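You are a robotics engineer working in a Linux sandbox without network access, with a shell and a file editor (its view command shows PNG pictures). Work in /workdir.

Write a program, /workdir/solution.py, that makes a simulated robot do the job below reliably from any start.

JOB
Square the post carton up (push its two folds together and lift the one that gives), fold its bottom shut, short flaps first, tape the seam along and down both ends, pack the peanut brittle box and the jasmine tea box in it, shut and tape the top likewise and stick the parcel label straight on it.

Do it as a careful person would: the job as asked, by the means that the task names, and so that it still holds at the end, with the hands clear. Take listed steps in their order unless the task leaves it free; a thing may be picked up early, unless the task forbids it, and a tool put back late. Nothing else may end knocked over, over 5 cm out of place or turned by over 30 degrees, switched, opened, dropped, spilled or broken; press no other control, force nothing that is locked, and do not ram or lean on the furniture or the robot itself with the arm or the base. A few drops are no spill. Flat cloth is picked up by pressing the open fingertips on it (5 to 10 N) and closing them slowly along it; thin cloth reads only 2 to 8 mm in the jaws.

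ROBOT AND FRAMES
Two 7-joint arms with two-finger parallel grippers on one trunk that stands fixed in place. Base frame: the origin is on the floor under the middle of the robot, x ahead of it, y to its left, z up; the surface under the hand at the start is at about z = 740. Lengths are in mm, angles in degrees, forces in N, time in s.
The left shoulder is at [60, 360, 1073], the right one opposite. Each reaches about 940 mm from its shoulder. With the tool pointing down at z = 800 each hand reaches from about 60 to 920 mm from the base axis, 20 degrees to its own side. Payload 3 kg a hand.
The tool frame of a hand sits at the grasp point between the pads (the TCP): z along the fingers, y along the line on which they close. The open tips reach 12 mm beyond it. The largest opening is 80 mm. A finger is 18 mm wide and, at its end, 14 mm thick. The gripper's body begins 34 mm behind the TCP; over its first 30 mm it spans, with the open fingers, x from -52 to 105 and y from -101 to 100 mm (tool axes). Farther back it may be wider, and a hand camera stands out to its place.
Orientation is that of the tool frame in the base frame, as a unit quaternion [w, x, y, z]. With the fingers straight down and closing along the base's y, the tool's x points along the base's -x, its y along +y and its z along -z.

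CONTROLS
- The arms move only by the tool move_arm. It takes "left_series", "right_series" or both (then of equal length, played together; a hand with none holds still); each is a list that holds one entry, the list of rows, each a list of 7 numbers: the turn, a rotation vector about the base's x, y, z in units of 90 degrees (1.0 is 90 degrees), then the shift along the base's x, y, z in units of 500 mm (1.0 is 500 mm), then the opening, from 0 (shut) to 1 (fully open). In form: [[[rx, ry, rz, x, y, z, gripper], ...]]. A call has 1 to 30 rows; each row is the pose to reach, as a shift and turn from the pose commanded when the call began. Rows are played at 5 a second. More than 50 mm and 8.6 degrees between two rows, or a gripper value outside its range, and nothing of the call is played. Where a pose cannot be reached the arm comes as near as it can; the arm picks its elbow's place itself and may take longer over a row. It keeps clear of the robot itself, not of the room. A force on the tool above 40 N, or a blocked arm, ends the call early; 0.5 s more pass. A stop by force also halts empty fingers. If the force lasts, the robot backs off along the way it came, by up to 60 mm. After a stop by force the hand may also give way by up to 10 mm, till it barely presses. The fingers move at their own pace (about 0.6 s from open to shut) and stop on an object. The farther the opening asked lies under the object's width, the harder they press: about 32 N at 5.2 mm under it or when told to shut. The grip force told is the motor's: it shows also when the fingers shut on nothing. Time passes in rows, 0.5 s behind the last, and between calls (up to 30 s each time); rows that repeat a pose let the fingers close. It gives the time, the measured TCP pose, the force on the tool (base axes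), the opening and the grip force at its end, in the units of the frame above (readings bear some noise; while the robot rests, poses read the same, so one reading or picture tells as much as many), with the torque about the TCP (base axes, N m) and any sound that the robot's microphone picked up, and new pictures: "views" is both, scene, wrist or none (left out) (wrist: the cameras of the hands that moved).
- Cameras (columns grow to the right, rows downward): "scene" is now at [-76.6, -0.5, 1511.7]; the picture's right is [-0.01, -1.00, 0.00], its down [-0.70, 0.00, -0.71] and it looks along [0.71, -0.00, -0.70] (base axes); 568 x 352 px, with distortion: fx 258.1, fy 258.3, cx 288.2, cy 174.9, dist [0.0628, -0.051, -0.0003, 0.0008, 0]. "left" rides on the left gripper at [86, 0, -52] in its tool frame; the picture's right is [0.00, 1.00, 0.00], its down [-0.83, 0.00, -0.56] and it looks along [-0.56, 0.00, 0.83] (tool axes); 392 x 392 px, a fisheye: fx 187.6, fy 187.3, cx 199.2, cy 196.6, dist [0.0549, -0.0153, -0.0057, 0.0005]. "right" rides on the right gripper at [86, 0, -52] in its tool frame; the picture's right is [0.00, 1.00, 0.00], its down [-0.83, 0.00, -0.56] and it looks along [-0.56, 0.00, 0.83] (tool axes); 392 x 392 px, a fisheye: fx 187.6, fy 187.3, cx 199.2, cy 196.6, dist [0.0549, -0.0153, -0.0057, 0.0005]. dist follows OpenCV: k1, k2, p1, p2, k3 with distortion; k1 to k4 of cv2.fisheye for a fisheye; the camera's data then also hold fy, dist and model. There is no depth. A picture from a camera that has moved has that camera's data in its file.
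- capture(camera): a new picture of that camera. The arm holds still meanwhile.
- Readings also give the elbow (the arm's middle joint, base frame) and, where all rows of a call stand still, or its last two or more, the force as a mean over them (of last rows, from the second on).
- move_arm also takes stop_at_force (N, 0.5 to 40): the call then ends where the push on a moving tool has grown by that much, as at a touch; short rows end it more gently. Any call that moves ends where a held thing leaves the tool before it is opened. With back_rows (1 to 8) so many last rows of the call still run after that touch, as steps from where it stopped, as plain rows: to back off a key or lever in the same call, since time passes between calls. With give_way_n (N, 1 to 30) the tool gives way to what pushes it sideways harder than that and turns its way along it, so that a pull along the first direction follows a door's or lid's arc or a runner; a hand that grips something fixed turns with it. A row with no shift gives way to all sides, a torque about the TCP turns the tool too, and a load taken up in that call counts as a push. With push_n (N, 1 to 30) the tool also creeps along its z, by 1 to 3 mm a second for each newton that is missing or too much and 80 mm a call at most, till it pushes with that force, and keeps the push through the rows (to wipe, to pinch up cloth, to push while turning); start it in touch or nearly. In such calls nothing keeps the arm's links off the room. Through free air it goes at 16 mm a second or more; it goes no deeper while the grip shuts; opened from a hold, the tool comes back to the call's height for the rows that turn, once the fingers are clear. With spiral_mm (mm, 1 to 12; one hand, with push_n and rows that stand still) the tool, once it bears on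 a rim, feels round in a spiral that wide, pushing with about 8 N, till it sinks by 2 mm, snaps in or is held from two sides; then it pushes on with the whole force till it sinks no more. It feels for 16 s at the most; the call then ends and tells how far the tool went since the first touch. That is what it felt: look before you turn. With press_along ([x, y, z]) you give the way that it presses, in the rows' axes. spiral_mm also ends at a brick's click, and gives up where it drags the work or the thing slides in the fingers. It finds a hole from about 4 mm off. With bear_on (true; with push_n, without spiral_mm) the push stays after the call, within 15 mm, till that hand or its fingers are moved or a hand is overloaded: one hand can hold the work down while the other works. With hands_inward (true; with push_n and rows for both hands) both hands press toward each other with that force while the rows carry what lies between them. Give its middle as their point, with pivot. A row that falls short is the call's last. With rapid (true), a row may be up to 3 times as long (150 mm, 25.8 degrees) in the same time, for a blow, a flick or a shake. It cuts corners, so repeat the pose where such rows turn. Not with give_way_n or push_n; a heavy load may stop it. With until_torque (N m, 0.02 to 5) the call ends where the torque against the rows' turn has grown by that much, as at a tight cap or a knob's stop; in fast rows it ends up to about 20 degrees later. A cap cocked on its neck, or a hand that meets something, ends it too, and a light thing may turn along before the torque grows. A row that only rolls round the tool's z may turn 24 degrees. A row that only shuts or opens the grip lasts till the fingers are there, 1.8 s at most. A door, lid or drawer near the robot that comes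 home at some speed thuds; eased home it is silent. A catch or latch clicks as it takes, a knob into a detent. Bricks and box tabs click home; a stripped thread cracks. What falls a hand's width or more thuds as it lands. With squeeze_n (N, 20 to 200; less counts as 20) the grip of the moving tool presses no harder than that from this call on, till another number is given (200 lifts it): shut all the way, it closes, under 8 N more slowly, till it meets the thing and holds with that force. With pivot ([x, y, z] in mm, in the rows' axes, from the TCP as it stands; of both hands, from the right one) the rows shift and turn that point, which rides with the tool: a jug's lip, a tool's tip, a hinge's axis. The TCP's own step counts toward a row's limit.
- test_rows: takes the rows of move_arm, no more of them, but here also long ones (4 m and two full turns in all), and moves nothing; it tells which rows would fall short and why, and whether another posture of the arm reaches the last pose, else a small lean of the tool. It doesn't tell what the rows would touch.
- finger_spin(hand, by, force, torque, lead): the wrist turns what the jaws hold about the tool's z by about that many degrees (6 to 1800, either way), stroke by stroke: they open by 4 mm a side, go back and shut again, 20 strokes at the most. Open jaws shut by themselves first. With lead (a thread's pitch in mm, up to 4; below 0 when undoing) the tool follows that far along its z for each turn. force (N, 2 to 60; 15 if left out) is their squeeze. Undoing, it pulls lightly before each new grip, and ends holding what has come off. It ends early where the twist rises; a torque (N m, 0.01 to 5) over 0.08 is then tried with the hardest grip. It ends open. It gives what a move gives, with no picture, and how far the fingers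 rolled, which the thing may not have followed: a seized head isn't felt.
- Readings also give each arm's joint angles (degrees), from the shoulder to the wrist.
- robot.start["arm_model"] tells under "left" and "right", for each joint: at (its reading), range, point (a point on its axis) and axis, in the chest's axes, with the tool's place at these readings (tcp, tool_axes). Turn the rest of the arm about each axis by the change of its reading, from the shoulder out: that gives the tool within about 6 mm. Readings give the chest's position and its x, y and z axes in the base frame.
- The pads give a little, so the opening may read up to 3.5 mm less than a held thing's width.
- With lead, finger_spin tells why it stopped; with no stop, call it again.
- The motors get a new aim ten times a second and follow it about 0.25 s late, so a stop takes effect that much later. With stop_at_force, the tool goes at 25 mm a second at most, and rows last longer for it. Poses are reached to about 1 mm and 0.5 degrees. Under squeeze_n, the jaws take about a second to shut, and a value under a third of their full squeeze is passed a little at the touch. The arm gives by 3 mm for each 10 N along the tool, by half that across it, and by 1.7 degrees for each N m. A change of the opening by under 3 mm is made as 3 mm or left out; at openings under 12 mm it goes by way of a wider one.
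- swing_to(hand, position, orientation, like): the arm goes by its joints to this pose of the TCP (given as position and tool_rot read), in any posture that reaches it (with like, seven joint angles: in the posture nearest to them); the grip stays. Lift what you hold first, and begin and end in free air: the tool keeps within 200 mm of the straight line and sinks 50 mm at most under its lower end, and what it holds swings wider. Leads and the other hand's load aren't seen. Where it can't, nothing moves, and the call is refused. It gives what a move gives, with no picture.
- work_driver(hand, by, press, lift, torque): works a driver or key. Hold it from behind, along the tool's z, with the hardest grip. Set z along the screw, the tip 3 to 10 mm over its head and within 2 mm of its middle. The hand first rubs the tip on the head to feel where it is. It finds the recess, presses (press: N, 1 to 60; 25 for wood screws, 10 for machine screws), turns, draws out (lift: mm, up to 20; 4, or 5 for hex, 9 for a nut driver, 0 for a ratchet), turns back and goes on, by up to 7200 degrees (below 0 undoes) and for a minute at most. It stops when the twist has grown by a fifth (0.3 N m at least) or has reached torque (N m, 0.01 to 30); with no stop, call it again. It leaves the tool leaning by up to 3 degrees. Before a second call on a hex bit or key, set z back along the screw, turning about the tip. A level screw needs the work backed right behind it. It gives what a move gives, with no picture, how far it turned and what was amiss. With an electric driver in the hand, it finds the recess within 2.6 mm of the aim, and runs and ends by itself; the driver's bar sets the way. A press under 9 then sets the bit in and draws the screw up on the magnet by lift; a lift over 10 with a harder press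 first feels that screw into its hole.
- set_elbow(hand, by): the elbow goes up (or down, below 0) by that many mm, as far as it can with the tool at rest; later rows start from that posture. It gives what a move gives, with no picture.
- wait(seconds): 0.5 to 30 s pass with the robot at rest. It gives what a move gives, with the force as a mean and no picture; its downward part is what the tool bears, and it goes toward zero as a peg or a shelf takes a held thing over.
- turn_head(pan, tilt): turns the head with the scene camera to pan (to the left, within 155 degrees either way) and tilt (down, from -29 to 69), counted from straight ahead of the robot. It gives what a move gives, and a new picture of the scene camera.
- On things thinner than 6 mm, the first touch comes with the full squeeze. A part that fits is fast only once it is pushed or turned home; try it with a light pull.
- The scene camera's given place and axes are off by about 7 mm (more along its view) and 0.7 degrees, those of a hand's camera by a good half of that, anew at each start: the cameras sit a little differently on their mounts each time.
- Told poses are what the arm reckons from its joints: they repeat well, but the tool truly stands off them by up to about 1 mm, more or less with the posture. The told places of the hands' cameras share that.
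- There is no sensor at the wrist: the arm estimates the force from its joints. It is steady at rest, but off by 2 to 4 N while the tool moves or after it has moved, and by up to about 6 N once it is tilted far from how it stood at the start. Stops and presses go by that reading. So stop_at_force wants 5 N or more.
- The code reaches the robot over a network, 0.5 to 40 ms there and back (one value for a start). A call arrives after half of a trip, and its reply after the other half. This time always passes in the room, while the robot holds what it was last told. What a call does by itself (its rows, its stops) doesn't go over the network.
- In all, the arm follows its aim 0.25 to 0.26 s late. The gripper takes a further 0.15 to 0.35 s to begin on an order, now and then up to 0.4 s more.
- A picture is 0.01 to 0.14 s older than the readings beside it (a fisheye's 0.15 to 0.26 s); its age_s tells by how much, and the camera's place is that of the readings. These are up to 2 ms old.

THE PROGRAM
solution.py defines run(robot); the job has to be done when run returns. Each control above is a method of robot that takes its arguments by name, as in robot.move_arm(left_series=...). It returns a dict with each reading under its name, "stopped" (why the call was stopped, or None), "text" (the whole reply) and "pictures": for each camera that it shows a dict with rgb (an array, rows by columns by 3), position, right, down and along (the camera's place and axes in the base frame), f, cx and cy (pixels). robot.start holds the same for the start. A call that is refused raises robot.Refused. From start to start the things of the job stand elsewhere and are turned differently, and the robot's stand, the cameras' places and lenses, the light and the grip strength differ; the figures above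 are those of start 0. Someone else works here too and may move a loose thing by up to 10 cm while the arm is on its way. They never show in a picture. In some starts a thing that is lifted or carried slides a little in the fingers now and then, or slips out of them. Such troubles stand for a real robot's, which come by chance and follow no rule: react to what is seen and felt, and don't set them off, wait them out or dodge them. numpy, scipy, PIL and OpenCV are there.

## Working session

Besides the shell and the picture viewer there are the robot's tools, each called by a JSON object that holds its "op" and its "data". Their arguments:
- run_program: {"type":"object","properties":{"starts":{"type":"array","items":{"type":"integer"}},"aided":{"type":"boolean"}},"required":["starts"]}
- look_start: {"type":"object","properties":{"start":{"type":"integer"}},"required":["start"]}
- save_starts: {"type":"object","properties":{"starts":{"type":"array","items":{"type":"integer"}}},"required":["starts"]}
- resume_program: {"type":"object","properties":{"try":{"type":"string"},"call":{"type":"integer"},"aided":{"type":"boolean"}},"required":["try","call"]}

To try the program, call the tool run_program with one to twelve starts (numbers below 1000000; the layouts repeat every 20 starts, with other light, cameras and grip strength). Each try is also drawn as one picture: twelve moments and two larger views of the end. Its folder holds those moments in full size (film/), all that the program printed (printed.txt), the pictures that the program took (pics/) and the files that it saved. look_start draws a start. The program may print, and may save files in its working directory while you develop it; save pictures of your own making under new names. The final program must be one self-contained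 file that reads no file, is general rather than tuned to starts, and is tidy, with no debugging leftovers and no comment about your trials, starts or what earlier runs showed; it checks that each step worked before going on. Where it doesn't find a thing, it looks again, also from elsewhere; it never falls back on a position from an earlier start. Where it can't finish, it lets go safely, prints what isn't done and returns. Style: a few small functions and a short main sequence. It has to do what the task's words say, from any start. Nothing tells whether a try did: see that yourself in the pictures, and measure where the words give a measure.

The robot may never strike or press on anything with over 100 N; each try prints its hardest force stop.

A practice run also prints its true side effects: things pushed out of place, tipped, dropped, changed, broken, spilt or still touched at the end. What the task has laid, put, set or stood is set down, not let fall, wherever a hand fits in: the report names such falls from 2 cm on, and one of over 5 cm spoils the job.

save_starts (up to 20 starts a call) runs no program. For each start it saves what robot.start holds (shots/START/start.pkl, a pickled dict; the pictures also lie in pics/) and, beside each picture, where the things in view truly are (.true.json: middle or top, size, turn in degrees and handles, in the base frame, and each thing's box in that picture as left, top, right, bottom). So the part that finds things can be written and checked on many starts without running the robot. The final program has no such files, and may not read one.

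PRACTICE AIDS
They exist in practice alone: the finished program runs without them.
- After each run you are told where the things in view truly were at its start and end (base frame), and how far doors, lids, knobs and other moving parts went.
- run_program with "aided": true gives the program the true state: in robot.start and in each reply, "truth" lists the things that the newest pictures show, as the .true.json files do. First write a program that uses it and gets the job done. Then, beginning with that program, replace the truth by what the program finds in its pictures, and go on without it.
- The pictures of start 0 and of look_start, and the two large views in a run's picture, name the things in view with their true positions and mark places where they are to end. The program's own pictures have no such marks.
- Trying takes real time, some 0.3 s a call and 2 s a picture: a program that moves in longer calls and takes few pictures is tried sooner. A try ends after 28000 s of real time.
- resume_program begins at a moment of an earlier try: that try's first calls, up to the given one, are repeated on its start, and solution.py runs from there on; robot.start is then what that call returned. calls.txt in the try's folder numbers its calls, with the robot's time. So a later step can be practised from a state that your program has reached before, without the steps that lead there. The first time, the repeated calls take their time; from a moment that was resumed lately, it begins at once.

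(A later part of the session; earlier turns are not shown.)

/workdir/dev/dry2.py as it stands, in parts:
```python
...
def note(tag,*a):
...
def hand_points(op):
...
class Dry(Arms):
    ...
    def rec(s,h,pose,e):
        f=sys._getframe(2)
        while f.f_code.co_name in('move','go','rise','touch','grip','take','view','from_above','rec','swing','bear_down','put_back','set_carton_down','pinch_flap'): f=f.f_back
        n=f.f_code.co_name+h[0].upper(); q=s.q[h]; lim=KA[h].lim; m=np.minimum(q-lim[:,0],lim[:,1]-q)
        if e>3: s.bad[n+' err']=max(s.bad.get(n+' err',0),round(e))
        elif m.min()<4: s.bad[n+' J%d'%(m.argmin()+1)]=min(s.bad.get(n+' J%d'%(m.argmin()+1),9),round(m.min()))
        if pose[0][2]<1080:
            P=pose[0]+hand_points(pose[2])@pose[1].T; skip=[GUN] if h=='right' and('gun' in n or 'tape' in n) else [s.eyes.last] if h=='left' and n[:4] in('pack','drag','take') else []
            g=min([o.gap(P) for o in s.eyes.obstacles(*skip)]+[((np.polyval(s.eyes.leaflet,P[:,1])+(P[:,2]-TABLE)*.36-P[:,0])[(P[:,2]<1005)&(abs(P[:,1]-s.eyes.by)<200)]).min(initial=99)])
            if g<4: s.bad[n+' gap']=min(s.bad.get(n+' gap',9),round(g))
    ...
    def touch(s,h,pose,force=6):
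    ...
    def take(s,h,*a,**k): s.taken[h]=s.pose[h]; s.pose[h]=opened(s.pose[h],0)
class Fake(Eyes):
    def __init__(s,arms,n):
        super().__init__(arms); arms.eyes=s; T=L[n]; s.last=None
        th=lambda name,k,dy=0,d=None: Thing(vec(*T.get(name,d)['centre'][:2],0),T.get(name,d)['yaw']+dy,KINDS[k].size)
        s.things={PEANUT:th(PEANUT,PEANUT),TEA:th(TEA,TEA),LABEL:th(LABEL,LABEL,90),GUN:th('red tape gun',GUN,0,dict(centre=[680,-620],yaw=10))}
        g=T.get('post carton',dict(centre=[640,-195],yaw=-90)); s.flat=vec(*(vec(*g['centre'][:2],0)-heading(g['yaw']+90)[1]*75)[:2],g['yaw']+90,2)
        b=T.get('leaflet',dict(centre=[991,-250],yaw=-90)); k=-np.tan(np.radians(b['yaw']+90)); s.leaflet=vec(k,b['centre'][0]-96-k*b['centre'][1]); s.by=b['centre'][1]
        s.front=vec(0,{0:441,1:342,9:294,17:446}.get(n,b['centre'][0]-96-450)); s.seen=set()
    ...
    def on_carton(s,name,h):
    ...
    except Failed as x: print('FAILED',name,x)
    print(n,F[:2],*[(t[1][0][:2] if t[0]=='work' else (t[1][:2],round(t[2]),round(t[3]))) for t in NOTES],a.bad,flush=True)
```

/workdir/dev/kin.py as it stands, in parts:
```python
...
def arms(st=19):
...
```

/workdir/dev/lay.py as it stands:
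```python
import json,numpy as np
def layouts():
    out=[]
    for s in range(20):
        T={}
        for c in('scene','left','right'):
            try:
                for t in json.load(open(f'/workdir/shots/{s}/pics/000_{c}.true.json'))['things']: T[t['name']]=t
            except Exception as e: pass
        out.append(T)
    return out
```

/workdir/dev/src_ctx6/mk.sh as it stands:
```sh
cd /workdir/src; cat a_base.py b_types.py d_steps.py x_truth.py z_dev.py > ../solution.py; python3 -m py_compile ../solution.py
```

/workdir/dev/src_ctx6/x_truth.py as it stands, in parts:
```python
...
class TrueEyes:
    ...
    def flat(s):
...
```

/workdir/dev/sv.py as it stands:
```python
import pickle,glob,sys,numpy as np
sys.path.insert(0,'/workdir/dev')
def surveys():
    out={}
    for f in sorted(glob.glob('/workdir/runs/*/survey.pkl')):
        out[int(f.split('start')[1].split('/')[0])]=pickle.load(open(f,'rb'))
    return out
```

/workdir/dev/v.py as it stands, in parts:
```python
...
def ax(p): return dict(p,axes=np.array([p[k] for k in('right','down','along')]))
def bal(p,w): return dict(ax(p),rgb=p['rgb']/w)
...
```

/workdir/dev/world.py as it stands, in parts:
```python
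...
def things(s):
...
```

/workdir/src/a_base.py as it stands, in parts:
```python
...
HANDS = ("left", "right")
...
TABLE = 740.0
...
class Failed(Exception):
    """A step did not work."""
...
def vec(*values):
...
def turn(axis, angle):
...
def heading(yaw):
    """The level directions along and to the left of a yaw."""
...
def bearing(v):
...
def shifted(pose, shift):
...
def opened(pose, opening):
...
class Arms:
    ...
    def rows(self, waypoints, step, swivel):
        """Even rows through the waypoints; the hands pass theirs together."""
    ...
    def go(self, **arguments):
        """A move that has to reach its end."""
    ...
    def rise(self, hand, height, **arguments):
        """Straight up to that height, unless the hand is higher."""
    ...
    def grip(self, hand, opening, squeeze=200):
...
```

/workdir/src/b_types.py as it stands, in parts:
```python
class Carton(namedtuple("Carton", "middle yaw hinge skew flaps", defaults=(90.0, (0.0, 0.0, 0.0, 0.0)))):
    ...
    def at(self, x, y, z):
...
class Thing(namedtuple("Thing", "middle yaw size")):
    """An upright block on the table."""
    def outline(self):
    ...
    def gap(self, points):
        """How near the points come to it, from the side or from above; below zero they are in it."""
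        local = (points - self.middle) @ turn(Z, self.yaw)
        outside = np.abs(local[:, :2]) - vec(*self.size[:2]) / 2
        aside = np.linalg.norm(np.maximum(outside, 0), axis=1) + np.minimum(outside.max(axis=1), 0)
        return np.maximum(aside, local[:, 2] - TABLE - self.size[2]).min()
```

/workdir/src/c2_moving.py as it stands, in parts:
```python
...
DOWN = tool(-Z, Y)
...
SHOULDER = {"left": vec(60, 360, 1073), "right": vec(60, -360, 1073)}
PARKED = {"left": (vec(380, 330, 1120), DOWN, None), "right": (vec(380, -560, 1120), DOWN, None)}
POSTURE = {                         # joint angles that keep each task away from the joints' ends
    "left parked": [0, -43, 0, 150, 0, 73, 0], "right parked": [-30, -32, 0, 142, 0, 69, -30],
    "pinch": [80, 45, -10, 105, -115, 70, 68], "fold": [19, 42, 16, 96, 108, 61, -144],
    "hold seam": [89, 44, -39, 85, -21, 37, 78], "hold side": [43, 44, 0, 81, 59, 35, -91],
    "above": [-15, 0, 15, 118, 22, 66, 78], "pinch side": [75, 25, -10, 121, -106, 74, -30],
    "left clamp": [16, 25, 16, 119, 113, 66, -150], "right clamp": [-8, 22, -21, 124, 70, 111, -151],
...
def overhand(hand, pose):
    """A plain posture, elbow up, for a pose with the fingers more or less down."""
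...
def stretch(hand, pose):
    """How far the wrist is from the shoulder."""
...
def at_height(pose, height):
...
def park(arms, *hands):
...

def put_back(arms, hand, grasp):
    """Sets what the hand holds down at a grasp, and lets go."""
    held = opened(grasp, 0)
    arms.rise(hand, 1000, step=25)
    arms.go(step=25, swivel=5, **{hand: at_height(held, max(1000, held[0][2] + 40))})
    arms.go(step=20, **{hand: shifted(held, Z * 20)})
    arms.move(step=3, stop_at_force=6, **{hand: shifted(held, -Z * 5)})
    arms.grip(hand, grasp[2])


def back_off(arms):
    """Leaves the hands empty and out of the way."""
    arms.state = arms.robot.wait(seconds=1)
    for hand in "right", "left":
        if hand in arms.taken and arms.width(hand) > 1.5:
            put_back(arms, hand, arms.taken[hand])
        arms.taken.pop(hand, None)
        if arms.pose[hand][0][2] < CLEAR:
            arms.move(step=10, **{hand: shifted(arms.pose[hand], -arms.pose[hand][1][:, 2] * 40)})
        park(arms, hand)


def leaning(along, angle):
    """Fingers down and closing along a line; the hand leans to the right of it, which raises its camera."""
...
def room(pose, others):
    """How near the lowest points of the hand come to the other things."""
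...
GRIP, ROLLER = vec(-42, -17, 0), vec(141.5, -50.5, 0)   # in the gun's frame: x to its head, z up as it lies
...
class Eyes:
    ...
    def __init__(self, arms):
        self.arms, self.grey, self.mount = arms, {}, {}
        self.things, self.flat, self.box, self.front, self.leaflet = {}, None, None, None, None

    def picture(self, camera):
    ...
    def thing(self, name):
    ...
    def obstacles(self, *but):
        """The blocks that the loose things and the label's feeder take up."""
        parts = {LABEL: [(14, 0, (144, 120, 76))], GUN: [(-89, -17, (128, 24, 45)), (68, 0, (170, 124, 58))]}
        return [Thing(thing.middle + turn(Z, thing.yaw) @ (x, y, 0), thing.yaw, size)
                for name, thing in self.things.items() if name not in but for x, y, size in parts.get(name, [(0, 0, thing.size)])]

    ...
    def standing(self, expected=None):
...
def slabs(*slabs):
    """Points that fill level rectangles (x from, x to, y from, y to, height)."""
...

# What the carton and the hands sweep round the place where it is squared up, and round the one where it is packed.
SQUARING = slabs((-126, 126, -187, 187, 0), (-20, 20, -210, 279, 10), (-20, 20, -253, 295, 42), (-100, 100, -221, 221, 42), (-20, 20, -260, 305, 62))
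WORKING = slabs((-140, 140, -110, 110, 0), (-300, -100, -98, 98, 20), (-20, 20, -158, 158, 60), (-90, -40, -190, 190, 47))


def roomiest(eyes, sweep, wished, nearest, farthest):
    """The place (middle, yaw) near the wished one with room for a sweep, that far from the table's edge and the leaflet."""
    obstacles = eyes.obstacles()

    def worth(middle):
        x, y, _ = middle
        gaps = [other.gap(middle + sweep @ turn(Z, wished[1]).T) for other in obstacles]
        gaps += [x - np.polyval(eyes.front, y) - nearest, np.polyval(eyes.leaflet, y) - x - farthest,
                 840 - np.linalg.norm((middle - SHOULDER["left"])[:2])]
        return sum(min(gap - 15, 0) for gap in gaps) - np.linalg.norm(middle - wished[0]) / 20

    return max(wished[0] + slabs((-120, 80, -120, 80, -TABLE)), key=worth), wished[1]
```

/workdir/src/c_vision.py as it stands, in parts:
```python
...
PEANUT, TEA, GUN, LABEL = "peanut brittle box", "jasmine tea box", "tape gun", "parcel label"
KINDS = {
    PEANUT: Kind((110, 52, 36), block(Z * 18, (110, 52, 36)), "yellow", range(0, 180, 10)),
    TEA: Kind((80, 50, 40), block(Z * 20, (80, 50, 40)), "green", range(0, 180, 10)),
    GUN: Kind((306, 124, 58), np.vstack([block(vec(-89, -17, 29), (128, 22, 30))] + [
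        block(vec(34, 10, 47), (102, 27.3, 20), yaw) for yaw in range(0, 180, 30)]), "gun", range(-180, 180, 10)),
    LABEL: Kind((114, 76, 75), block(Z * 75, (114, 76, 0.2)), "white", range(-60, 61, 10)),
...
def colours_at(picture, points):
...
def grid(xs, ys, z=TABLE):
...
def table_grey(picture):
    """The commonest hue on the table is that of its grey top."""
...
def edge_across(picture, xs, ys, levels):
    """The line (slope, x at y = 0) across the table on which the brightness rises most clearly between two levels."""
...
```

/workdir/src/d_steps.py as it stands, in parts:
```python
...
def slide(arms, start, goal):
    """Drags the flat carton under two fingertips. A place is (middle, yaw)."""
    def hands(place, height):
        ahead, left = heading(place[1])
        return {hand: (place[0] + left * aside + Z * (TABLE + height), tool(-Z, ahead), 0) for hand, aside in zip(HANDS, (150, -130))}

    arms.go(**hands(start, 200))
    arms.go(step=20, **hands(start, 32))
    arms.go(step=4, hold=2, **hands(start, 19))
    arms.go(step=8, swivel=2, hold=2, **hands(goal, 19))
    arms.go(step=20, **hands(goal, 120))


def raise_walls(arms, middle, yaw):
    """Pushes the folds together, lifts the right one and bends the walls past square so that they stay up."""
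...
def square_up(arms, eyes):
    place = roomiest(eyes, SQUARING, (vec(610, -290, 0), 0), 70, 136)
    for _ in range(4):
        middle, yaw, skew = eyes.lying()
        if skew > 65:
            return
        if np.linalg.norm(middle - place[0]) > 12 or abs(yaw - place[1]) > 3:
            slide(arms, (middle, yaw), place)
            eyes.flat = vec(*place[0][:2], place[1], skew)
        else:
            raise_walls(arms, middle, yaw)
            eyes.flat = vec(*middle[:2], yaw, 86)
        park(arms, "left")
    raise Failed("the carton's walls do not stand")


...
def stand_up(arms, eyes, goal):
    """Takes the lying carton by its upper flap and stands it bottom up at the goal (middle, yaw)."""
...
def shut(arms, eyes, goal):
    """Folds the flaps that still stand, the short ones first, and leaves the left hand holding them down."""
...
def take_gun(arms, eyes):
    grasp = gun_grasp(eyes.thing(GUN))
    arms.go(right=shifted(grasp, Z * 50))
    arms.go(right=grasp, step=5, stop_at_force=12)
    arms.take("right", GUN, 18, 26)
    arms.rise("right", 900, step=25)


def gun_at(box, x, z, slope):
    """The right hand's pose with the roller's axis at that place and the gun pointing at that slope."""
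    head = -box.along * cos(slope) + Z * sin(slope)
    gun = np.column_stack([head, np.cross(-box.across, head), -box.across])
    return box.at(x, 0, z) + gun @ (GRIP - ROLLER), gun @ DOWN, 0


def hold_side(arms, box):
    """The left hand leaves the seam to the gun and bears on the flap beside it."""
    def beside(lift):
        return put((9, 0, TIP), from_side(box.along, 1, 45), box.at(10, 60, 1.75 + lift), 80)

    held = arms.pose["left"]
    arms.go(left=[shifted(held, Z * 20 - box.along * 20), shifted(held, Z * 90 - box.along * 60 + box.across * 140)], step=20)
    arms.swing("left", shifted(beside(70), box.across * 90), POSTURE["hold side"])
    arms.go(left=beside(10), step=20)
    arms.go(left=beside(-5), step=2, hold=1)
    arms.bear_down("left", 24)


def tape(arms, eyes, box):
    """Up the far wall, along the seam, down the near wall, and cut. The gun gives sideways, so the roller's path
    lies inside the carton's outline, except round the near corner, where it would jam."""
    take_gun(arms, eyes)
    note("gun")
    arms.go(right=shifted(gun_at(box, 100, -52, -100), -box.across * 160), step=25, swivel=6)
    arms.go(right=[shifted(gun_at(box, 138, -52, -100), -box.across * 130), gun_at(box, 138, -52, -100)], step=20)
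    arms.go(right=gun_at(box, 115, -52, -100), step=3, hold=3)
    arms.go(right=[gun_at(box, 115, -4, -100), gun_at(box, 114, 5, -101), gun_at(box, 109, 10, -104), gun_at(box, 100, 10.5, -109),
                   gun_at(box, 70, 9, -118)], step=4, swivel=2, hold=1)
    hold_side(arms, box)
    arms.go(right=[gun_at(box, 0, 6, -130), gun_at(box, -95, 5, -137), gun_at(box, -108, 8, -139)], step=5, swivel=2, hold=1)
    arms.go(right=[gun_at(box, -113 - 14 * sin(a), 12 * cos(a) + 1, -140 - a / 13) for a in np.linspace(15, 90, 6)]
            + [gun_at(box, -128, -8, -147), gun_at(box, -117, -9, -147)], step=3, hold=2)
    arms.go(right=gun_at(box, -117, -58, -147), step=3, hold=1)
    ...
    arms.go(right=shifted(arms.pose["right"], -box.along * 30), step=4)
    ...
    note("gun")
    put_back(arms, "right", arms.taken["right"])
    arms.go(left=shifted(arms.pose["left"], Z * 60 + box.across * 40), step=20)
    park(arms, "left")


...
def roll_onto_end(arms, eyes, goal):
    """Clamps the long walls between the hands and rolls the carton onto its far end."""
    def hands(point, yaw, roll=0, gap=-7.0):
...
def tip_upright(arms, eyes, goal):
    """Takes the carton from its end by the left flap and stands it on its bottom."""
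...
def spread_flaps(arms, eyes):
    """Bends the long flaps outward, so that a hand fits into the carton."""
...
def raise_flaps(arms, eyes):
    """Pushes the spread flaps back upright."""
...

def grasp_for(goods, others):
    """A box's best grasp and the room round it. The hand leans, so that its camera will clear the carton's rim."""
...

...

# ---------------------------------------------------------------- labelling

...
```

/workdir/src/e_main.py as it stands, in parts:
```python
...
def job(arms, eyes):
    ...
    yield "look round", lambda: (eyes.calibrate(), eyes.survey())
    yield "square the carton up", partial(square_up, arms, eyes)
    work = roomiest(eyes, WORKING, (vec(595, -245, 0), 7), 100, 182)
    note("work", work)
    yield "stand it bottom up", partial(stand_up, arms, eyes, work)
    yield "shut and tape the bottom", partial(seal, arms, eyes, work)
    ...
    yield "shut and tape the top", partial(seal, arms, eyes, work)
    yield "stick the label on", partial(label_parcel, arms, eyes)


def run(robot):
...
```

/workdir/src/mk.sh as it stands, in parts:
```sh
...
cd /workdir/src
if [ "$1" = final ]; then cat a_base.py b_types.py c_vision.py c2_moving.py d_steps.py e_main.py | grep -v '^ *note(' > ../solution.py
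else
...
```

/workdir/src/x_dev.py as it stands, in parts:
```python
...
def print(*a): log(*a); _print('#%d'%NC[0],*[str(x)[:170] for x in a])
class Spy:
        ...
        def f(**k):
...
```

```bash
cd /workdir/dev; cat > sw.py <<'E'
from dry2 import *
class Rec(Dry):
    log=[]
    def move(s,step=40,swivel=7.5,hold=0,left=None,right=None,**o):
        w={h:p if isinstance(p,list) else [p] for h,p in zip(HANDS,(left,right)) if p is not None}
        for h,r in s.rows(w,8,3).items(): s.log+=r; s.pose[h]=r[-1]
    def swing(s,h,pose,like): s.pose[h]=(pose[0],pose[1],s.pose[h][2] if pose[2] is None else pose[2]); s.log.append(s.pose[h])
def table(P,title,xs=range(-320,321,40)):
    print(title.ljust(9),*['%4d'%x for x in xs])
    for top in 42,62,80:
        for sg in 1,-1:
            print('z<%d %s   '%(top,'L' if sg>0 else 'R'),*['%4d'%(sg*(sg*P[m,1]).max()) if (m:=(abs(P[:,0]-x)<=20)&(P[:,2]<top)).any() else '   .' for x in xs])
def cloud(a): P=np.vstack([p+hand_points(o)@R.T for p,R,o in a.log])-Z*TABLE; a.log=[]; return P
a=Rec(); e=Fake(a,19); W=vec(600,-250,0)
raise_walls(a,W,0); table(cloud(a)-W,'square')
e.flat=vec(600,-250,0,86); stand_up(a,e,(W,0)); table(cloud(a)-W,'stand')
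shut(a,e,(W,0)); roll_onto_end(a,e,(W,0)); tip_upright(a,e,(W,0)); spread_flaps(a,e); raise_flaps(a,e); b=shut(a,e,(W,0)); hold_side(a,b); table(cloud(a)-W,'work')
from v import bal,ax
for s,(o,T) in surveys().items():
    p=dict(o)['scene']; p=bal(p,table_grey(ax(p))); f=edge_across(p,np.arange(250,580,3),np.arange(-400,250,5),(.5,.9)); ys=np.arange(-1100,800,5)
    b=colours_at(p,grid([f[1]+15,f[1]+25],ys))[...,2].mean(1); ok=ys[cv2.blur(np.float32(b>.6),(1,9)).ravel()>.6]
    print(s,'front',round(f[1]),'y',ok.min(),ok.max(),'flat',T['post carton']['centre'][1]-75,'board',T['leaflet']['centre'][1])
E
python3 sw.py
```

```text
square    -320 -280 -240 -200 -160 -120  -80  -40    0   40   80  120  160  200  240  280  320
z<42 L       .    .    .    .    .    .  186  209  279  209  186    .    .    .    .    .    .
z<42 R       .    .    .    .    .    .  156 -210 -210 -210  156    .    .    .    .    .    .
z<62 L       .    .    .    .    .  220  220  220  295  220  220  220    .    .    .    .    .
z<62 R       .    .    .    .    . -221 -221 -221 -253 -221 -221 -221    .    .    .    .    .
z<80 L       .    .    .    .    .  220  220  220  305  220  220  220    .    .    .    .    .
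z<80 R       .    .    .    .    . -221 -221 -260 -260 -260 -221 -221    .    .    .    .    .
stand     -320 -280 -240 -200 -160 -120  -80  -40    0   40   80  120  160  200  240  280  320
z<42 L       .    .    .    .    .    .    .    .    .    .    .    .    .    .    .    .    .
z<42 R       .    .    .    .    .    .    .    .    .    .    .    .    .    .    .    .    .
z<62 L       .   17   56   41   32    .    .    .    .    .    .    .    .    .    .    .    .
z<62 R       .   12    3   -7  -15    .    .    .    .    .    .    .    .    .    .    .    .
z<80 L       .   32   71   54   32    .    .    .    .    .    .    .    .    .    .    .    .
z<80 R       .   12    3   -7  -15    .    .    .    .    .    .    .    .    .    .    .    .
work      -320 -280 -240 -200 -160 -120  -80  -40    0   40   80  120  160  200  240  280  320
z<42 L       .    .    .    .    .    .    .    .    .    .    .    .    .    .    .    .    .
z<42 R       .    .    .    .    .    .    .    .    .    .    .    .    .    .    .    .    .
z<62 L       .    .    .   92  103  103  171  171    .    .    .    .    .    .    .    .    .
z<62 R       .    .    .   60   60   60 -171 -171    .    .    .    .    .    .    .    .    .
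z<80 L      76   76   76   92  128  128  176  176  158  158    .    .    9    .    .    .    .
z<80 R      76   76   76  -14   -9   60 -176 -176  158  158    .    .   -9    .    .    .    .
1 front 354 y -1010 505 flat -376.0 board -314.0
0 front 433 y -1100 580 flat -168.0 board -163.0
10 front 388 y -895 535 flat -208.0 board -218.0
13 front 393 y -1100 480 flat -374.0 board -253.0
14 front 368 y -1100 470 flat -350.0 board -350.0
15 front 430 y -1100 475 flat -339.0 board -219.0
17 front 467 y -1100 495 flat -393.0 board -268.0
3 front 398 y -1100 570 flat -225.0 board -247.0
6 front 458 y -955 500 flat -326.0 board -301.0
9 front 297 y -780 620 flat -184.0 board -150.0
```

```bash
cd /workdir/src; python3 - <<'E'
s=open('b_types.py').read()
s=s.replace('''        """How near the points come to it, from the side or from above; below zero they are in it."""''','''        """How near the points come to it; below zero they are in it. Heights are sure, so a gap above counts fourfold."""''')
s=s.replace("np.maximum(aside, local[:, 2] - TABLE - self.size[2]).min()","np.maximum(aside, 4 * (local[:, 2] - TABLE - self.size[2])).min()")
open('b_types.py','w').write(s.rstrip('\n')+'\n\n\n')

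s=open('c2_moving.py').read()
def cut(a,b): return s[s.index(a):s.index(b)] if b else s[s.index(a):]
s=s.replace('''GUN: [(-89, -17, (128, 24, 45)), (68, 0, (170, 124, 58))]}''','''GUN: [(-89, -17, (128, 24, 45)), (34, 10, (98, 98, 58)), (115, -35, (80, 56, 58))]}''')
s=s.replace(cut("# What the carton and the hands sweep",None),'''# What the carton and the hands sweep round the place where it is squared up, and round the one where it is packed.
SQUARING = slabs((-126, 126, -187, 187, 0), (-15, 15, -210, 279, 10), (-15, 15, -253, 295, 45), (-100, 100, -221, 221, 47), (-15, 15, -260, 305, 62))
WORKING = slabs((-125, 125, -90, 90, 0), (-320, -100, 0, 103, 47), (-180, 20, 0, 158, 64), (-85, -55, -175, 175, 47))


def roomiest(eyes, sweep, wished, yaw, margins):
    """The place (middle, yaw) near the wished one where a sweep is clear of all things and further margins are kept."""
    obstacles, sweep = eyes.obstacles(), sweep @ turn(Z, yaw).T

    def cost(middle):
        x, y, _ = middle
        gaps = [other.gap(middle + sweep) for other in obstacles]
        gaps += margins(x - np.polyval(eyes.front, y), np.polyval(eyes.leaflet, y) - x,
                        *(np.linalg.norm((middle - SHOULDER[hand])[:2]) for hand in HANDS))
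        return sum(min(gap - 12, 0) ** 2 for gap in gaps) + np.linalg.norm(middle - wished) / 2

    return min(wished + grid(np.arange(-130, 71, 10), np.arange(-100, 101, 10), 0).reshape(-1, 3), key=cost), yaw


def squaring_place(eyes):
    return roomiest(eyes, SQUARING, vec(600, -290, 0), 0, lambda edge, leaflet, left, right: [edge - 70, leaflet - 136, 885 - left])


def working_place(eyes):
    return roomiest(eyes, WORKING, vec(595, -240, 0), 7, lambda edge, leaflet, left, right: [edge - 100, leaflet - 175, 830 - left, right - 490])


''')
open('c2_moving.py','w').write(s)

s=open('d_steps.py').read()
s=s.replace("place = roomiest(eyes, SQUARING, (vec(610, -290, 0), 0), 70, 136)","place = squaring_place(eyes)")
s=s.replace('''    arms.go(right=shifted(gun_at(box, 100, -52, -100), -box.across * 160), step=25, swivel=6)
    arms.go(right=[shifted(gun_at(box, 138, -52, -100), -box.across * 130), gun_at(box, 138, -52, -100)], step=20)
''','''    arms.go(right=shifted(gun_at(box, 60, 50, -100), -box.across * 160), step=25, swivel=6)
    arms.go(right=[gun_at(box, 138, 60, -100), gun_at(box, 138, -52, -100)], step=20)
''')
s=s.replace(cut("def grasp_for(","# ---------------------------------------------------------------- labelling"),'''def grasps(goods, depths=(3,), tilts=(0,), asides=(-14,), leans=(28,)):
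    """Grasps across a box. For packing the hand leans, so that its camera clears the carton's rim."""
    for depth, tilt, aside, lean in product(depths, tilts, asides, leans):
        yield from sorted(((goods.middle + lengthwise * aside + Z * (TABLE + goods.size[2] - depth),
                            turn(lengthwise, tilt) @ leaning(closing, lean), goods.size[1] + 20)
                           for lengthwise, closing in (heading(goods.yaw), heading(goods.yaw + 180))), key=partial(stretch, "left"))


def ease(others, grasp):
    """The room and the reach that a grasp leaves, as far as they matter."""
    return min(room(grasp, others), 760 - stretch("left", grasp), 20)


def carton_block(middle, yaw):
    return Thing(middle, yaw, (228, 234, 176))


def take_goods(arms, name, grasp):
    width = KINDS[name].size[1]
    arms.swing("left", at_height(grasp, 990), overhand("left", grasp))
    arms.go(left=shifted(grasp, Z * 35), step=25)
    arms.go(left=grasp, step=5, stop_at_force=10)
    arms.take("left", name, width - 8, width + 2, squeeze=20)
    note("goods", name)


def free_place(eyes, goods, grasp, others):
    """The nearest place where a box will be easy to take, and the grasp as it will be there."""
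    options = product(grid(np.arange(380, 760, 15), np.arange(40, 340, 15), 0).reshape(-1, 3), (0, -45, 45, -90, 90))
    for middle, angle in sorted(options, key=lambda option: np.linalg.norm(option[0] - goods.middle) + abs(option[1])):
        moved = Thing(middle, goods.yaw + angle, goods.size)
        release = middle + turn(Z, angle) @ (grasp[0] - goods.middle), turn(Z, angle) @ grasp[1], grasp[2]
        if (middle[0] > np.polyval(eyes.front, middle[1]) + 65 and min(other.gap(moved.outline()) for other in others) > 40
                and ease(others, release) > 10 and max(ease(others, grasp) for grasp in grasps(moved)) >= 20):
            return moved, release
    raise Failed("there is no free place for a box")


def make_room(arms, eyes, name, carton, coming=()):
    """Moves a box to where the hand fits round it. A grasp by its top edges alone keeps the hand above its neighbours."""
    others = eyes.obstacles(name) + [carton]
    for _ in range(3):
        goods = eyes.thing(name)
        if max(ease([*others, *coming], grasp) for grasp in grasps(goods)) > 10:
            return goods
        grasp = max(grasps(goods, (3, -5), (0, -6, 6), vec(0, -0.2, 0.2, -0.35, 0.35) * goods.size[0], (0, 15, 30)),
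                    key=lambda grasp: min(12, ease(others, grasp)))
        moved, release = free_place(eyes, goods, grasp, [*others, *coming])
        note("drag", name[:3], moved.middle - goods.middle, moved.yaw - goods.yaw, grasp[0] - goods.middle, grasp[1][2, 1:], ease(others, grasp))
        take_goods(arms, name, grasp)
        arms.go(left=[opened(shifted(pose, Z * 90), 0) for pose in (grasp, release)], step=15, swivel=5)
        set_down(arms, "left", release)
        eyes.things[name] = moved
    raise Failed("there is no room for the hand round the " + name)


def clear_space(arms, eyes, goal):
    """Frees the boxes while the carton is still flat."""
    for name in PEANUT, TEA:
        make_room(arms, eyes, name, Thing(vec(*eyes.flat[:2], 0), eyes.flat[2], (252, 374, 10)), [carton_block(*goal)])
    park(arms, "left")


def pack(arms, eyes, name, floor):
    """Sets a box into the carton, that high above the table."""
    box = eyes.standing()
    if eyes.on_carton(name, floor) is None:
        park(arms, "right")
        goods = make_room(arms, eyes, name, carton_block(box.middle, box.yaw))
        take_goods(arms, name, max(grasps(goods), key=partial(ease, eyes.obstacles(name) + [carton_block(box.middle, box.yaw)])))
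        arms.rise("left", 1010, step=25)
        place = box.middle - box.across * 14 + Z * (TABLE + floor + goods.size[2] - 3), leaning(-box.along, 28), None
        beside = shifted(at_height(place, 1010), box.across * 190)
        arms.swing("left", beside, POSTURE["pack"])
        arms.go(left=at_height(place, 975), step=25)
        note("goods", name)
        if arms.touch("left", shifted(place, -Z * 12), 6) > 24:
            raise Failed("the %s catches on something" % name)
        arms.grip("left", goods.size[1] + 14)
        arms.go(left=[at_height(place, 975), beside], step=20)
        arms.swing("left", PARKED["left"], POSTURE["left parked"])
        if eyes.on_carton(name, floor) is None:
            raise Failed("the %s does not lie in the carton" % name)
    del eyes.things[name]


''')
s=s.replace('''    put_back(arms, "right", arms.taken["right"])
''','''    put_back(arms, "right")
''')
open('d_steps.py','w').write(s)

s=open('c2_moving.py').read()
s=s.replace(cut("def put_back(","def back_off("),'''def set_down(arms, hand, grasp):
    """Lowers what the hand holds till it stands, and lets go."""
    arms.go(step=20, **{hand: opened(shifted(grasp, Z * 15), 0)})
    arms.move(step=3, stop_at_force=6, **{hand: opened(shifted(grasp, -Z * 5), 0)})
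    arms.grip(hand, grasp[2])


def put_back(arms, hand):
    grasp = arms.taken[hand]
    arms.rise(hand, 980, step=25)
    arms.go(step=25, swivel=5, **{hand: opened(at_height(grasp, max(980, grasp[0][2] + 40)), 0)})
    set_down(arms, hand, grasp)


''').replace("put_back(arms, hand, arms.taken[hand])","put_back(arms, hand)")
open('c2_moving.py','w').write(s)
s=open('e_main.py').read()
s=s.replace('''    yield "square the carton up", partial(square_up, arms, eyes)
    work = roomiest(eyes, WORKING, (vec(595, -245, 0), 7), 100, 182)
    note("work", work)
''','''    work = working_place(eyes)
    note("work", work)
    yield "make room round the boxes", partial(clear_space, arms, eyes, work)
    yield "square the carton up", partial(square_up, arms, eyes)
''')
open('e_main.py','w').write(s)
s=open('../dev/dry2.py').read()
s=s.replace("'set_carton_down','pinch_flap')","'set_carton_down','pinch_flap','set_down','take_goods')").replace("'put_back',","").replace("('gun' in n or 'tape' in n)","('gun' in n or 'tape' in n or 'put_b' in n)").replace("('pack','drag','take')","('pack','make','take')")
s=s.replace("(t[1][:2],round(t[2]),round(t[3]))","(t[1],t[2][:2],round(t[3]),t[4]-Z*740,np.degrees(np.arcsin(t[5])),round(t[6]))")
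open('../dev/dry2.py','w').write(s)
E
cd ../dev; cat > all.sh <<'E'
(python3 dry2.py 0 1 2 3 4 5 6 7 8 9 > /tmp/a.txt 2>&1 &  python3 dry2.py 10 11 12 13 14 15 16 17 18 19 > /tmp/b.txt 2>&1; wait); cat /tmp/a.txt /tmp/b.txt | sed "s/array//g; s/'//g; s/  */ /g; s/\.\([], ]\)/\1/g" | cut -c1-330
E
sh all.sh
```

```text
0 [ 580 -260] [ 595 -240] (pea, ([-60, 12]), 0, ([-12, -19, 33]), ([ 0, -60]), 17) (jas, ([-39, 23]), 45, ([27, 9, 45]), ([ 6, -74]), 6) {}
1 [ 550 -310] [ 575 -220] (pea, ([-38, 60]), -45, ([ 0, 0, 33]), ([ 0, -90]), 20) {overbend_shortR J7: 0, overbend_shortR gap: -7, tapeR gap: -10}
2 [ 580 -290] [ 595 -240] {}
3 [ 590 -280] [ 595 -240] {}
4 [ 480 -200] [ 595 -240] {}
5 [ 600 -280] [ 595 -240] {}
6 [ 550 -290] [ 595 -240] (pea, ([161, 243]), 0, ([ 2, -22, 33]), ([ -0, -75]), 17) {tapeR err: 7}
7 [ 540 -210] [ 595 -240] {}
8 [ 600 -290] [ 595 -240] {}
9 [ 500 -190] [ 535 -180] (jas, ([-18, 18]), 0, ([-26, -11, 37]), ([ -0, -60]), 13) {slideR J7: 3, raise_wallsR gap: -33, tapeR J4: 0, tapeR err: 6, overbend_shortR gap: -4}
10 [ 570 -270] [ 595 -240] (pea, ([-85, 20]), -45, ([-38, -4, 33]), ([ 0, -90]), 20) {packL J7: 0}
11 [ 640 -290] [ 595 -240] {}
12 [ 530 -280] [ 595 -240] {}
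13 [ 600 -320] [ 595 -240] (pea, ([-70, 112]), 0, ([ 0, 0, 33]), ([ 0, -90]), 20) {slideL err: 319, parkL err: 523}
14 [ 580 -320] [ 595 -240] {}
15 [ 570 -300] [ 595 -240] (pea, ([ 86, 212]), 0, ([ 0, 0, 33]), ([ 0, -90]), 20) {}
16 [ 610 -290] [ 595 -240] (pea, ([-20, -10]), 0, ([21, -7, 33]), ([ -0, -60]), 12) {}
17 [ 580 -310] [ 595 -240] (pea, ([ 1, 233]), 0, ([ 0, 0, 33]), ([ 0, -90]), 13) (jas, ([141, 158]), 0, ([ 3, -28, 45]), ([ -6, -84]), 13) {}
18 [ 640 -220] [ 595 -240] (pea, ([ 31, 274]), 0, ([ 8, -20, 33]), ([ 0, -75]), 13) (jas, ([282, 138]), 0, ([ -9, -26, 37]), ([ -6, -84]), 13) {make_roomL err: 9}
19 [ 600 -290] [ 595 -240] (pea, ([-84, 8]), 0, ([ -4, -38, 33]), ([ -0, -60]), -14) {make_roomL gap: -14}
```

```bash
cd /workdir/src; python3 - <<'E'
s=open('c2_moving.py').read()
s=s.replace('''parts = {LABEL: [(14, 0, (144, 120, 76))], GUN: [(-89, -17, (128, 24, 45)), (34, 10, (98, 98, 58)), (115, -35, (80, 56, 58))]}''',
'''parts = {LABEL: [(0, 0, (114, 76, 75.5)), (26, 0, (120, 118, 75.5))],
                 GUN: [(-89, -17, (128, 24, 45)), (34, 10, (98, 98, 58)), (115, -35, (80, 56, 58))]}''')
s=s.replace("np.polyval(eyes.leaflet, y) - x,","np.polyval(eyes.leaflet, y - 60) - x,").replace("leaflet - 175, 830 - left, right - 490]","leaflet - 178, 830 - left, right - 482]")
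s=s.replace("np.arange(-100, 101, 10), 0)","np.arange(-100, 131, 10), 0)")
s=s.replace('''        self.things, self.flat, self.box, self.front, self.leaflet = {}, None, None, None, None
''','''        self.things, self.gun_rests = {}, []
        self.flat = self.box = self.front = self.leaflet = None
''')
s=s.replace('''def put_back(arms, hand):
    grasp = arms.taken[hand]
    arms.rise''','''def carry_to(arms, hand, grasp):
    arms.rise''').replace("put_back(arms, hand)","carry_to(arms, hand, arms.taken[hand])")
open('c2_moving.py','w').write(s)
s=open('d_steps.py').read()
s=s.replace("zip(HANDS, (150, -130))","zip(HANDS, (165, -130))").replace("hands(start, 200)","hands(start, 130)")
s=s.replace("vec(0, -0.2, 0.2, -0.35, 0.35)","vec(0, -0.15, 0.15, -0.3, 0.3, -0.42, 0.42)").replace('760 - stretch("left", grasp)','755 - stretch("left", grasp)')
s=s.replace('''    arms.rise("right", 900, step=25)

''','''    arms.rise("right", 900, step=25)
    eyes.gun_rests = eyes.gun_rests or [grasp]


def lay_gun_down(arms, eyes):
    position, rotation, _ = eyes.gun_rests[-1]
    carry_to(arms, "right", eyes.gun_rests[-1])
    middle = position + rotation @ DOWN.T @ -GRIP
    eyes.things[GUN] = eyes.things[GUN]._replace(middle=middle * vec(1, 1, 0), yaw=bearing(-rotation[:, 0]))


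def move_gun_aside(arms, eyes):
    if eyes.things[GUN].middle[1] > -500:
        take_gun(arms, eyes)
        eyes.gun_rests[1:] = [shifted(eyes.gun_rests[0], -Y * 170)]
        lay_gun_down(arms, eyes)


def move_gun_home(arms, eyes):
    if len(eyes.gun_rests) > 1:
        take_gun(arms, eyes)
        carry_to(arms, "right", eyes.gun_rests[0])

''').replace('''    put_back(arms, "right")
''','''    lay_gun_down(arms, eyes)
''')
open('d_steps.py','w').write(s)
s=open('e_main.py').read()
s=s.replace('''    work = working_place(eyes)
''','''    yield "move the gun out of the way", partial(move_gun_aside, arms, eyes)
    work = working_place(eyes)
''').replace('''    yield "stick the label on", partial(label_parcel, arms, eyes)
''','''    yield "stick the label on", partial(label_parcel, arms, eyes)
    yield "put the gun back", partial(move_gun_home, arms, eyes)
''')
open('e_main.py','w').write(s)
s=open('../dev/dry2.py').read()
s=s.replace("'put_b' in n","'carry' in n").replace("s.bad[n+' err']=max(s.bad.get(n+' err',0),round(e))","s.bad[n+' err']=max(s.bad.get(n+' err',(0,)),(round(e),f.f_lineno,*map(int,q)))")
open('../dev/dry2.py','w').write(s)
E
cd ../dev; sh all.sh
```

```text
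0 [ 580 -260] [ 595 -240] (pea, ([-60, 12]), 0, ([ -9, -14, 33]), ([ -0, -75]), 17) (jas, ([-39, 23]), -45, ([32, 10, 45]), ([ 6, -74]), 8) {}
1 [ 550 -300] [ 545 -230] (pea, ([-38, 60]), -45, ([ 0, 0, 33]), ([ 0, -90]), 20) {}
2 [ 580 -290] [ 595 -240] {}
3 [ 590 -280] [ 595 -240] {}
4 [ 480 -200] [ 595 -240] {}
5 [ 600 -280] [ 595 -240] {}
6 [ 550 -290] [ 595 -240] (pea, ([161, 243]), 0, ([ 0, 0, 33]), ([ -0, -75]), 17) {tapeR err: (7, 312, -31, 68, 22, 21, 14, 134, 8)}
7 [ 600 -290] [ 595 -240] {}
8 [ 600 -290] [ 595 -240] {}
9 [ 570 -280] [ 535 -220] {slideL gap: 0, tapeR J4: 3, overbend_shortR gap: -5}
10 [ 570 -270] [ 595 -240] (pea, ([-85, 20]), -45, ([-33, -3, 33]), ([ 0, -90]), 17) {packL J7: 0}
11 [ 640 -290] [ 595 -240] {}
12 [ 530 -280] [ 595 -240] {}
13 [ 600 -310] [ 595 -240] (pea, ([-70, 112]), 0, ([ 0, 0, 33]), ([ 0, -90]), 20) {}
14 [ 580 -320] [ 595 -240] {}
15 [ 590 -300] [ 595 -240] (pea, ([116, 197]), 0, ([ 0, 0, 33]), ([ 0, -90]), 20) {}
16 [ 610 -290] [ 595 -240] (pea, ([-20, -10]), 0, ([ 31, -11, 33]), ([ 0, -90]), 15) {}
17 [ 580 -310] [ 595 -240] (pea, ([ 1, 233]), 0, ([ 0, 0, 33]), ([ 0, -90]), 13) (jas, ([141, 158]), 0, ([-3, 24, 37]), ([ -6, -74]), 16) {make_roomL J7: 1}
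18 [ 640 -220] [ 595 -240] (pea, ([ 31, 274]), 0, ([ 0, 0, 33]), ([ 0, -75]), 13) (jas, ([ 42, -147]), 0, ([ -8, -23, 37]), ([ -6, -84]), 13) {make_roomL err: (8, 478, 14, 9, 10, 160, -26, 5, 119)}
19 [ 600 -290] [ 595 -240] (pea, ([-84, 8]), 0, ([ -5, -46, 41]), ([ 6, -84]), 2) {make_roomL gap: 2}
```

```bash
cd /workdir/src; python3 - <<'E'
s=open('d_steps.py').read()
s=s.replace('''    arms.go(right=shifted(gun_at(box, 60, 50, -100), -box.across * 160), step=25, swivel=6)
''','''    arms.go(right=[at_height((box.at(0, -280, 0), DOWN, 0), 1000), shifted(gun_at(box, 60, 50, -100), -box.across * 160)], step=25, swivel=6)
''')
open('d_steps.py','w').write(s)
E
sh mk.sh
```

```text
(no output)
```

{"op": "run_program", "data": {"starts": [22], "aided": true}}

```text
start 22: the program ran to its end; ended at 686 s after 335 calls; force stops 0; side effects: none; picture: runs/071_start22/film.png
truly, at the start (base frame, mm): post carton middle [592.0, -225.0, 742.0], turned -90.0 degrees; peanut brittle box middle [471.0, -29.0, 758.0], turned 86.0 degrees; post carton inside top [547.0, -225.0, 818.0], turned -90.0 degrees; jasmine tea box middle [509.0, 124.0, 760.0], turned -20.0 degrees; parcel label middle [667.0, 30.0, 815.0], turned -90.0 degrees; post carton back bottom flap middle [503.0, -375.0, 751.0], turned to 0.0 degrees (shut 90.0, open 0.0); label feeder middle [693.0, 30.0, 777.0], turned -90.0 degrees; post carton back wall middle [592.0, -375.0, 751.0], turned to 178.0 degrees (shut 90.0, open 0.0); post carton front bottom flap middle [503.0, -225.0, 742.0], turned to 0.0 degrees (shut 90.0, open 0.0); post carton left bottom flap middle [507.0, -190.0, 748.0], turned to 0.0 degrees (shut 90.0, open 0.0); post carton back top flap middle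 [681.0, -375.0, 751.0], turned to 0.0 degrees (shut 90.0, open 0.0); post carton left wall middle [592.0, -190.0, 748.0], turned to 2.0 degrees (shut 90.0, open 0.0); red tape gun middle [601.0, -636.0, 769.0], turned 10.0 degrees; post carton front top flap middle [681.0, -225.0, 742.0], turned to 0.0 degrees (shut 90.0, open 0.0); post carton left top flap middle [677.0, -190.0, 748.0], turned to 0.0 degrees (shut 90.0, open 0.0)
truly, at the end (base frame, mm): post carton middle [610.0, -315.0, 792.0], turned -171.0 degrees; peanut brittle box middle [594.0, -235.0, 762.0], turned 97.0 degrees; post carton inside top [598.0, -239.0, 748.0], turned -171.0 degrees; jasmine tea box middle [509.0, 127.0, 760.0], turned -18.0 degrees; parcel label middle [667.0, 30.0, 815.0], turned -90.0 degrees; post carton right top flap middle [488.0, -257.0, 877.0], turned to 0.1 degrees (shut 90.0, open 0.0); post carton front top flap middle [613.0, -334.0, 876.0], turned to -29.5 degrees (shut 90.0, open 0.0); red tape gun middle [602.0, -636.0, 769.0], turned 10.0 degrees
truly, parts that move: post carton back bottom flap turns from 90 (shut) to 0 (open) degrees: 0 at the start, -2.1 to 90.3 on the way, 90 at the end; post carton back wall turns from 90 (shut) to 0 (open) degrees: 178 at the start, 47.2 to 178 on the way, 90.1 at the end; post carton front bottom flap turns from 90 (shut) to 0 (open) degrees: 0 at the start, -1.5 to 90.3 on the way, 90.1 at the end; post carton left bottom flap turns from 90 (shut) to 0 (open) degrees: 0 at the start, 0 to 119.3 on the way, 89.8 at the end; post carton back top flap turns from 90 (shut) to 0 (open) degrees: 0 at the start, -61.7 to 1.7 on the way, -29.9 at the end; post carton left wall turns from 90 (shut) to 0 (open) degrees: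 2 at the start, 2 to 132.8 on the way, 89.9 at the end; post carton front top flap turns from 90 (shut) to 0 (open) degrees: 0 at the start, -61.4 to 2.1 on the way, -29.5 at the end; post carton left top flap turns from 90 (shut) to 0 (open) degrees: 0 at the start, 0 to 0 on the way, 0 at the end
#302 Backing off: it found no way there; nothing moved
#327 Backing off: it found no way there; nothing moved
#335 NOT DONE pack the jasmine tea box Refused('it found no way there; nothing moved')
```

```bash
cd /workdir/runs/071_start22; sed 's/  */ /g' log.txt | cut -c1-170 | head -90; sed -n '/^29[4-9] \|^30[0-3] /p' joints.txt | cut -c1-110
```

```text
#0 STEP 0 look round
#6 see card radi [ 600.2 -314.1 -0.1 2.1] 1.00 [[547.0, -225.0, -90.0]]
#19 see card fish [ 595.1 -297.3 0.1 2.1] 0.57 [[547.0, -225.0, -90.0]]
#19 cal [ 2.7 1. -10.5 0.1 -0.1 -0. ] [ 590.4 -299.7 0.1 2.1] 0.99
#30 cal [ 1.1 -2.8 -3.9 -0.4 0.5 -0.4] [ 590.5 -299.7 0.1 2.2] 1.00
#31 cal [-3.3 4.5 1.9 -0.2 -0.4 0.2] [ 590.5 -299.7 0.1 2.2] 1.00
#32 see yellow radi [468.1 -29.6 84.1] 0.86 [471. -29. 86.]
#32 see green radi [506.6 124.6 161.1] 0.95 [509. 124. -20.]
#32 see gun radi [ 602.3 -633.7 11.1] 0.73 [ 601. -636. 10.]
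#32 see white radi [663.5 30.8 1.4] 1.00 [667. 30. -90.]
#32 STEP 1 move the gun out of the way
#32 work (array([ 595., -240., 0.]), 7)
#32 STEP 2 make room round the boxes
#35 see yellow fish [473.7 -29.7 85.2] 0.68 [471. -29. 86.]
#37 see green fish [509.3 124.9 160.7] 1.00 [509. 124. -20.]
#39 STEP 3 square the carton up
#42 see card fish [ 590.8 -298.5 0.2 3.1] 1.00 [[547.0, -225.0, -90.0]]
#52 see card fish [ 580.8 -289.9 -0.2 3. ] 1.00 [[538.0, -216.0, -90.0]]
#77 see card fish [ 582.8 -282.7 0.1 81.5] 0.87 [[537.0, -282.0, -90.0]]
#77 STEP 4 stand it bottom up
#79 see card fish [ 582.7 -284.8 0.1 83.3] 0.87 [[537.0, -282.0, -90.0]]
#94 see card fish [ 576.6 -239.9 7.1 83.1 1. -0.9 -0.7 -0.3] 0.95 [[569.0, -242.0, 7.0], 0, 0, 0, 0]
#94 STEP 5 shut and tape the bottom
#96 see card fish [ 576.6 -239.6 7.2 83.1 1.5 -0.6 -0.4 0.1] 0.97 [[569.0, -242.0, 7.0], 0, 0, 0, 0]
#103 see card fish [ 572.8 -238.1 5.6 87.3 0.6 -1.2 51.1 0.4] 0.97 [[570.0, -239.0, 5.0], 0, -2, 47, 0]
#110 see card fish [ 575.4 -240.8 5.5 87. 1. -2. 50.9 52.5] 0.99 [[573.0, -242.0, 5.0], 0, -2, 47, 47]
#117 see card fish [ 575.5 -241.2 4.8 87.6 0.7 -1.8 70.6 51.9] 0.99 [[573.0, -243.0, 5.0], 0, -2, 64, 47]
#124 see card fish [ 573.8 -242. 4.8 87.5 0.3 -1.5 70.9 68. ] 0.99 [[572.0, -243.0, 5.0], 0, -2, 64, 64]
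#138 see card fish [ 595.5 -238.4 7.3 87. 0.3 -1.7 73.1 69.1] 0.99 [[593.0, -240.0, 7.0], 0, -1, 64, 64]
#151 see card fish [ 599.6 -235. 5.9 87.4 42.7 -0.9 93.2 96.5] 0.96 [[598.0, -236.0, 6.0], 44, -1, 84, 89]
#158 see card fish [ 597.8 -234.9 5.7 89.4 37.2 42.6 93.8 95.9] 0.91 [[598.0, -236.0, 5.0], 38, 43, 87, 86]
#166 see card fish [ 597.9 -234.5 5.1 90.1 87.2 87.8 89.9 87.5] 0.96 [[599.0, -235.0, 5.0], 90, 90, 90, 90]
#170 see gun fish [ 601. -635.8 9.9] 0.91 [ 601. -636. 10.]
#175 gun (array([-41.8, 16.9, -0.7]), 1) 21.9
#194 gun (array([-42.4, 16.6, 0.6]), 90) 22.2
#206 see card fish [ 598.1 -233.4 5.5 89.8 88. 89.1 88.3 85.4] 0.87 [[599.0, -234.0, 5.0], 90, 90, 90, 90]
#210 taped 1.0 1.0
#210 STEP 6 roll it onto its end
#214 see card fish [ 598.1 -233.3 5.4 89.9 85.9 87.9 86.6 83.3] 0.85 [[599.0, -234.0, 5.0], 90, 90, 90, 90]
#226 STEP 7 stand it upright
#230 see card fish [ 624.6 -236.1 6.8 0.9 2. -0. -5. ] 0.88 [[670.0, -231.0, 97.0], 0, 1, 0]
#244 see card fish [ 594.3 -238.5 7.5 90.1 1.2 0.9 0.8 -0.1] 0.91 [[596.0, -240.0, -173.0], 0, 1, 0, 0]
#244 STEP 8 spread its flaps
#246 see card fish [ 597.9 -237.9 7.5 90.5 1.3 0.8 -1.9 2.5] 0.92 [[596.0, -240.0, -173.0], 0, 1, 0, 0]
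#258 see card fish [ 594.6 -238.4 7.4 90.5 -30.1 -30.8 -0.1 0.1] 0.92 [[596.0, -239.0, -173.0], -30, -30, 0, 0]
#258 STEP 9 pack the peanut brittle box
#260 see card fish [ 594.6 -238.2 7.5 90.3 -30.2 -30.7 -0.1 0.1] 0.94 [[596.0, -239.0, -173.0], -30, -30, 0, 0]
#262 see yellow fish [ 687.8 -203.7 135.3] 0.25 [471. -29. 86.]
#267 see yellow fish [473.5 -29.7 85.4] 0.70 [471. -29. 86.]
#273 goods (array([-20.6, -0.5, 7. ]), 0) 48.6
#277 goods (array([-20.6, 0.3, 7.3]), 0) 48.6
#286 see yellow fish [ 595.3 -233.7 97.4] 0.83 [ 594. -235. 97.]
#286 STEP 10 pack the jasmine tea box
#288 see card fish [ 597.6 -238.1 9.1 90.4 -29.6 -30.7 -0. -0. ] 0.94 [[598.0, -239.0, -171.0], -30, -30, 0, 0]
#290 see green fish [ 485.6 -350.1 0. ] 0.00 [509. 124. -20.]
#294 see green fish [509.7 125. 160.9] 1.00 [509. 124. -20.]
#300 goods (array([-21.6, -0.1, 8.2]), 0) 46.4
#302 Backing off: it found no way there; nothing moved
#313 see card fish [ 597.3 -238.5 9.2 90.3 -30.1 -30.3 -0.1 0.1] 0.95 [[598.0, -239.0, -171.0], -30, -30, 0, 0]
#315 see green fish [ 485.3 -350.5 0. ] 0.00 [509. 126. -19.]
#319 see green fish [510.2 126.7 161.6] 1.00 [509. 126. -19.]
#325 goods (array([-22. , -0.2, 8.4]), 0) 46.2
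#327 Backing off: it found no way there; nothing moved
#335 NOT DONE pack the jasmine tea box Refused('it found no way there; nothing moved')
#335 Traceback (most recent call last):
 File "solution.py", line 1401, in run
 try: _persist(arms,step,TRIES)
 ~~~~~~~~^^^^^^^^^^^^^^^^^
 File "solution.py", line 1311, in persist
 return step()
 File "solution.py", line 1223, in pack
 arms.swing("left", beside, POSTURE["pack"])
 ~~~~~~~~~~^^^^^^^^^^^^^^^^^^^^^^^^^^^^^^^^^
 File "solution.py", line 178, in swing
 self.state = self.robot.swing_to(hand=hand, position=[*map(float, pose[0])], orientation=[w, x, y, z], like=like)
 ~~~~~~~~~~~~~~~~~~~^^^^^^^^^^^^^^^^^^^^^^^^^^^^^^^^^^^^^^^^^^^^^^^^^^^^^^^^^^^^^^^^^^^^^^^^^^^^^^^^^
 File "solution.py", line 1363, in f
 NC[0]+=1; r=getattr(s.r,n)(**k)
 ~~~~~~~~~~~~~~^^^^^
 ~~~~~~~~~~~~^^
Refused: it found no way there; nothing moved

295 move_arm L [13, -9, 14, 138, 2, 52, -1] [468, 145, 1005] F[1, 0, 0] w69.8 R [-30, -32, -1, 142, 0, 69, -31
296 swing_to L [59, -5, -35, 147, -30, 10, -147] [522, 119, 990] F[2, 0, 0] w69.8 R [-30, -32, -1, 142, 0, 69,
297 move_arm L [49, 27, -23, 145, -16, -19, -151] [523, 120, 811] F[3, 0, 0] w69.8 R [-30, -32, -1, 142, 0, 69
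298 move_arm L [48, 34, -22, 143, -15, -23, -150] [523, 121, 776] F[2, 0, 0] w69.8 R [-30, -32, -1, 142, 0, 69
299 move_arm L [48, 34, -22, 143, -15, -23, -150] [523, 121, 777] F[2, 0, 2] w46.4 R [-30, -32, -1, 142, 0, 69
301 move_arm L [63, -9, -39, 146, -32, 14, -146] [523, 121, 1010] F[2, 0, -1] w46.4 R [-30, -32, -1, 142, 0, 6
303 wait L [63, -9, -39, 146, -32, 14, -146] [523, 121, 1010] F[2, 0, -1] w46.4 R [-30, -32, -1, 142, 0, 69, -
```

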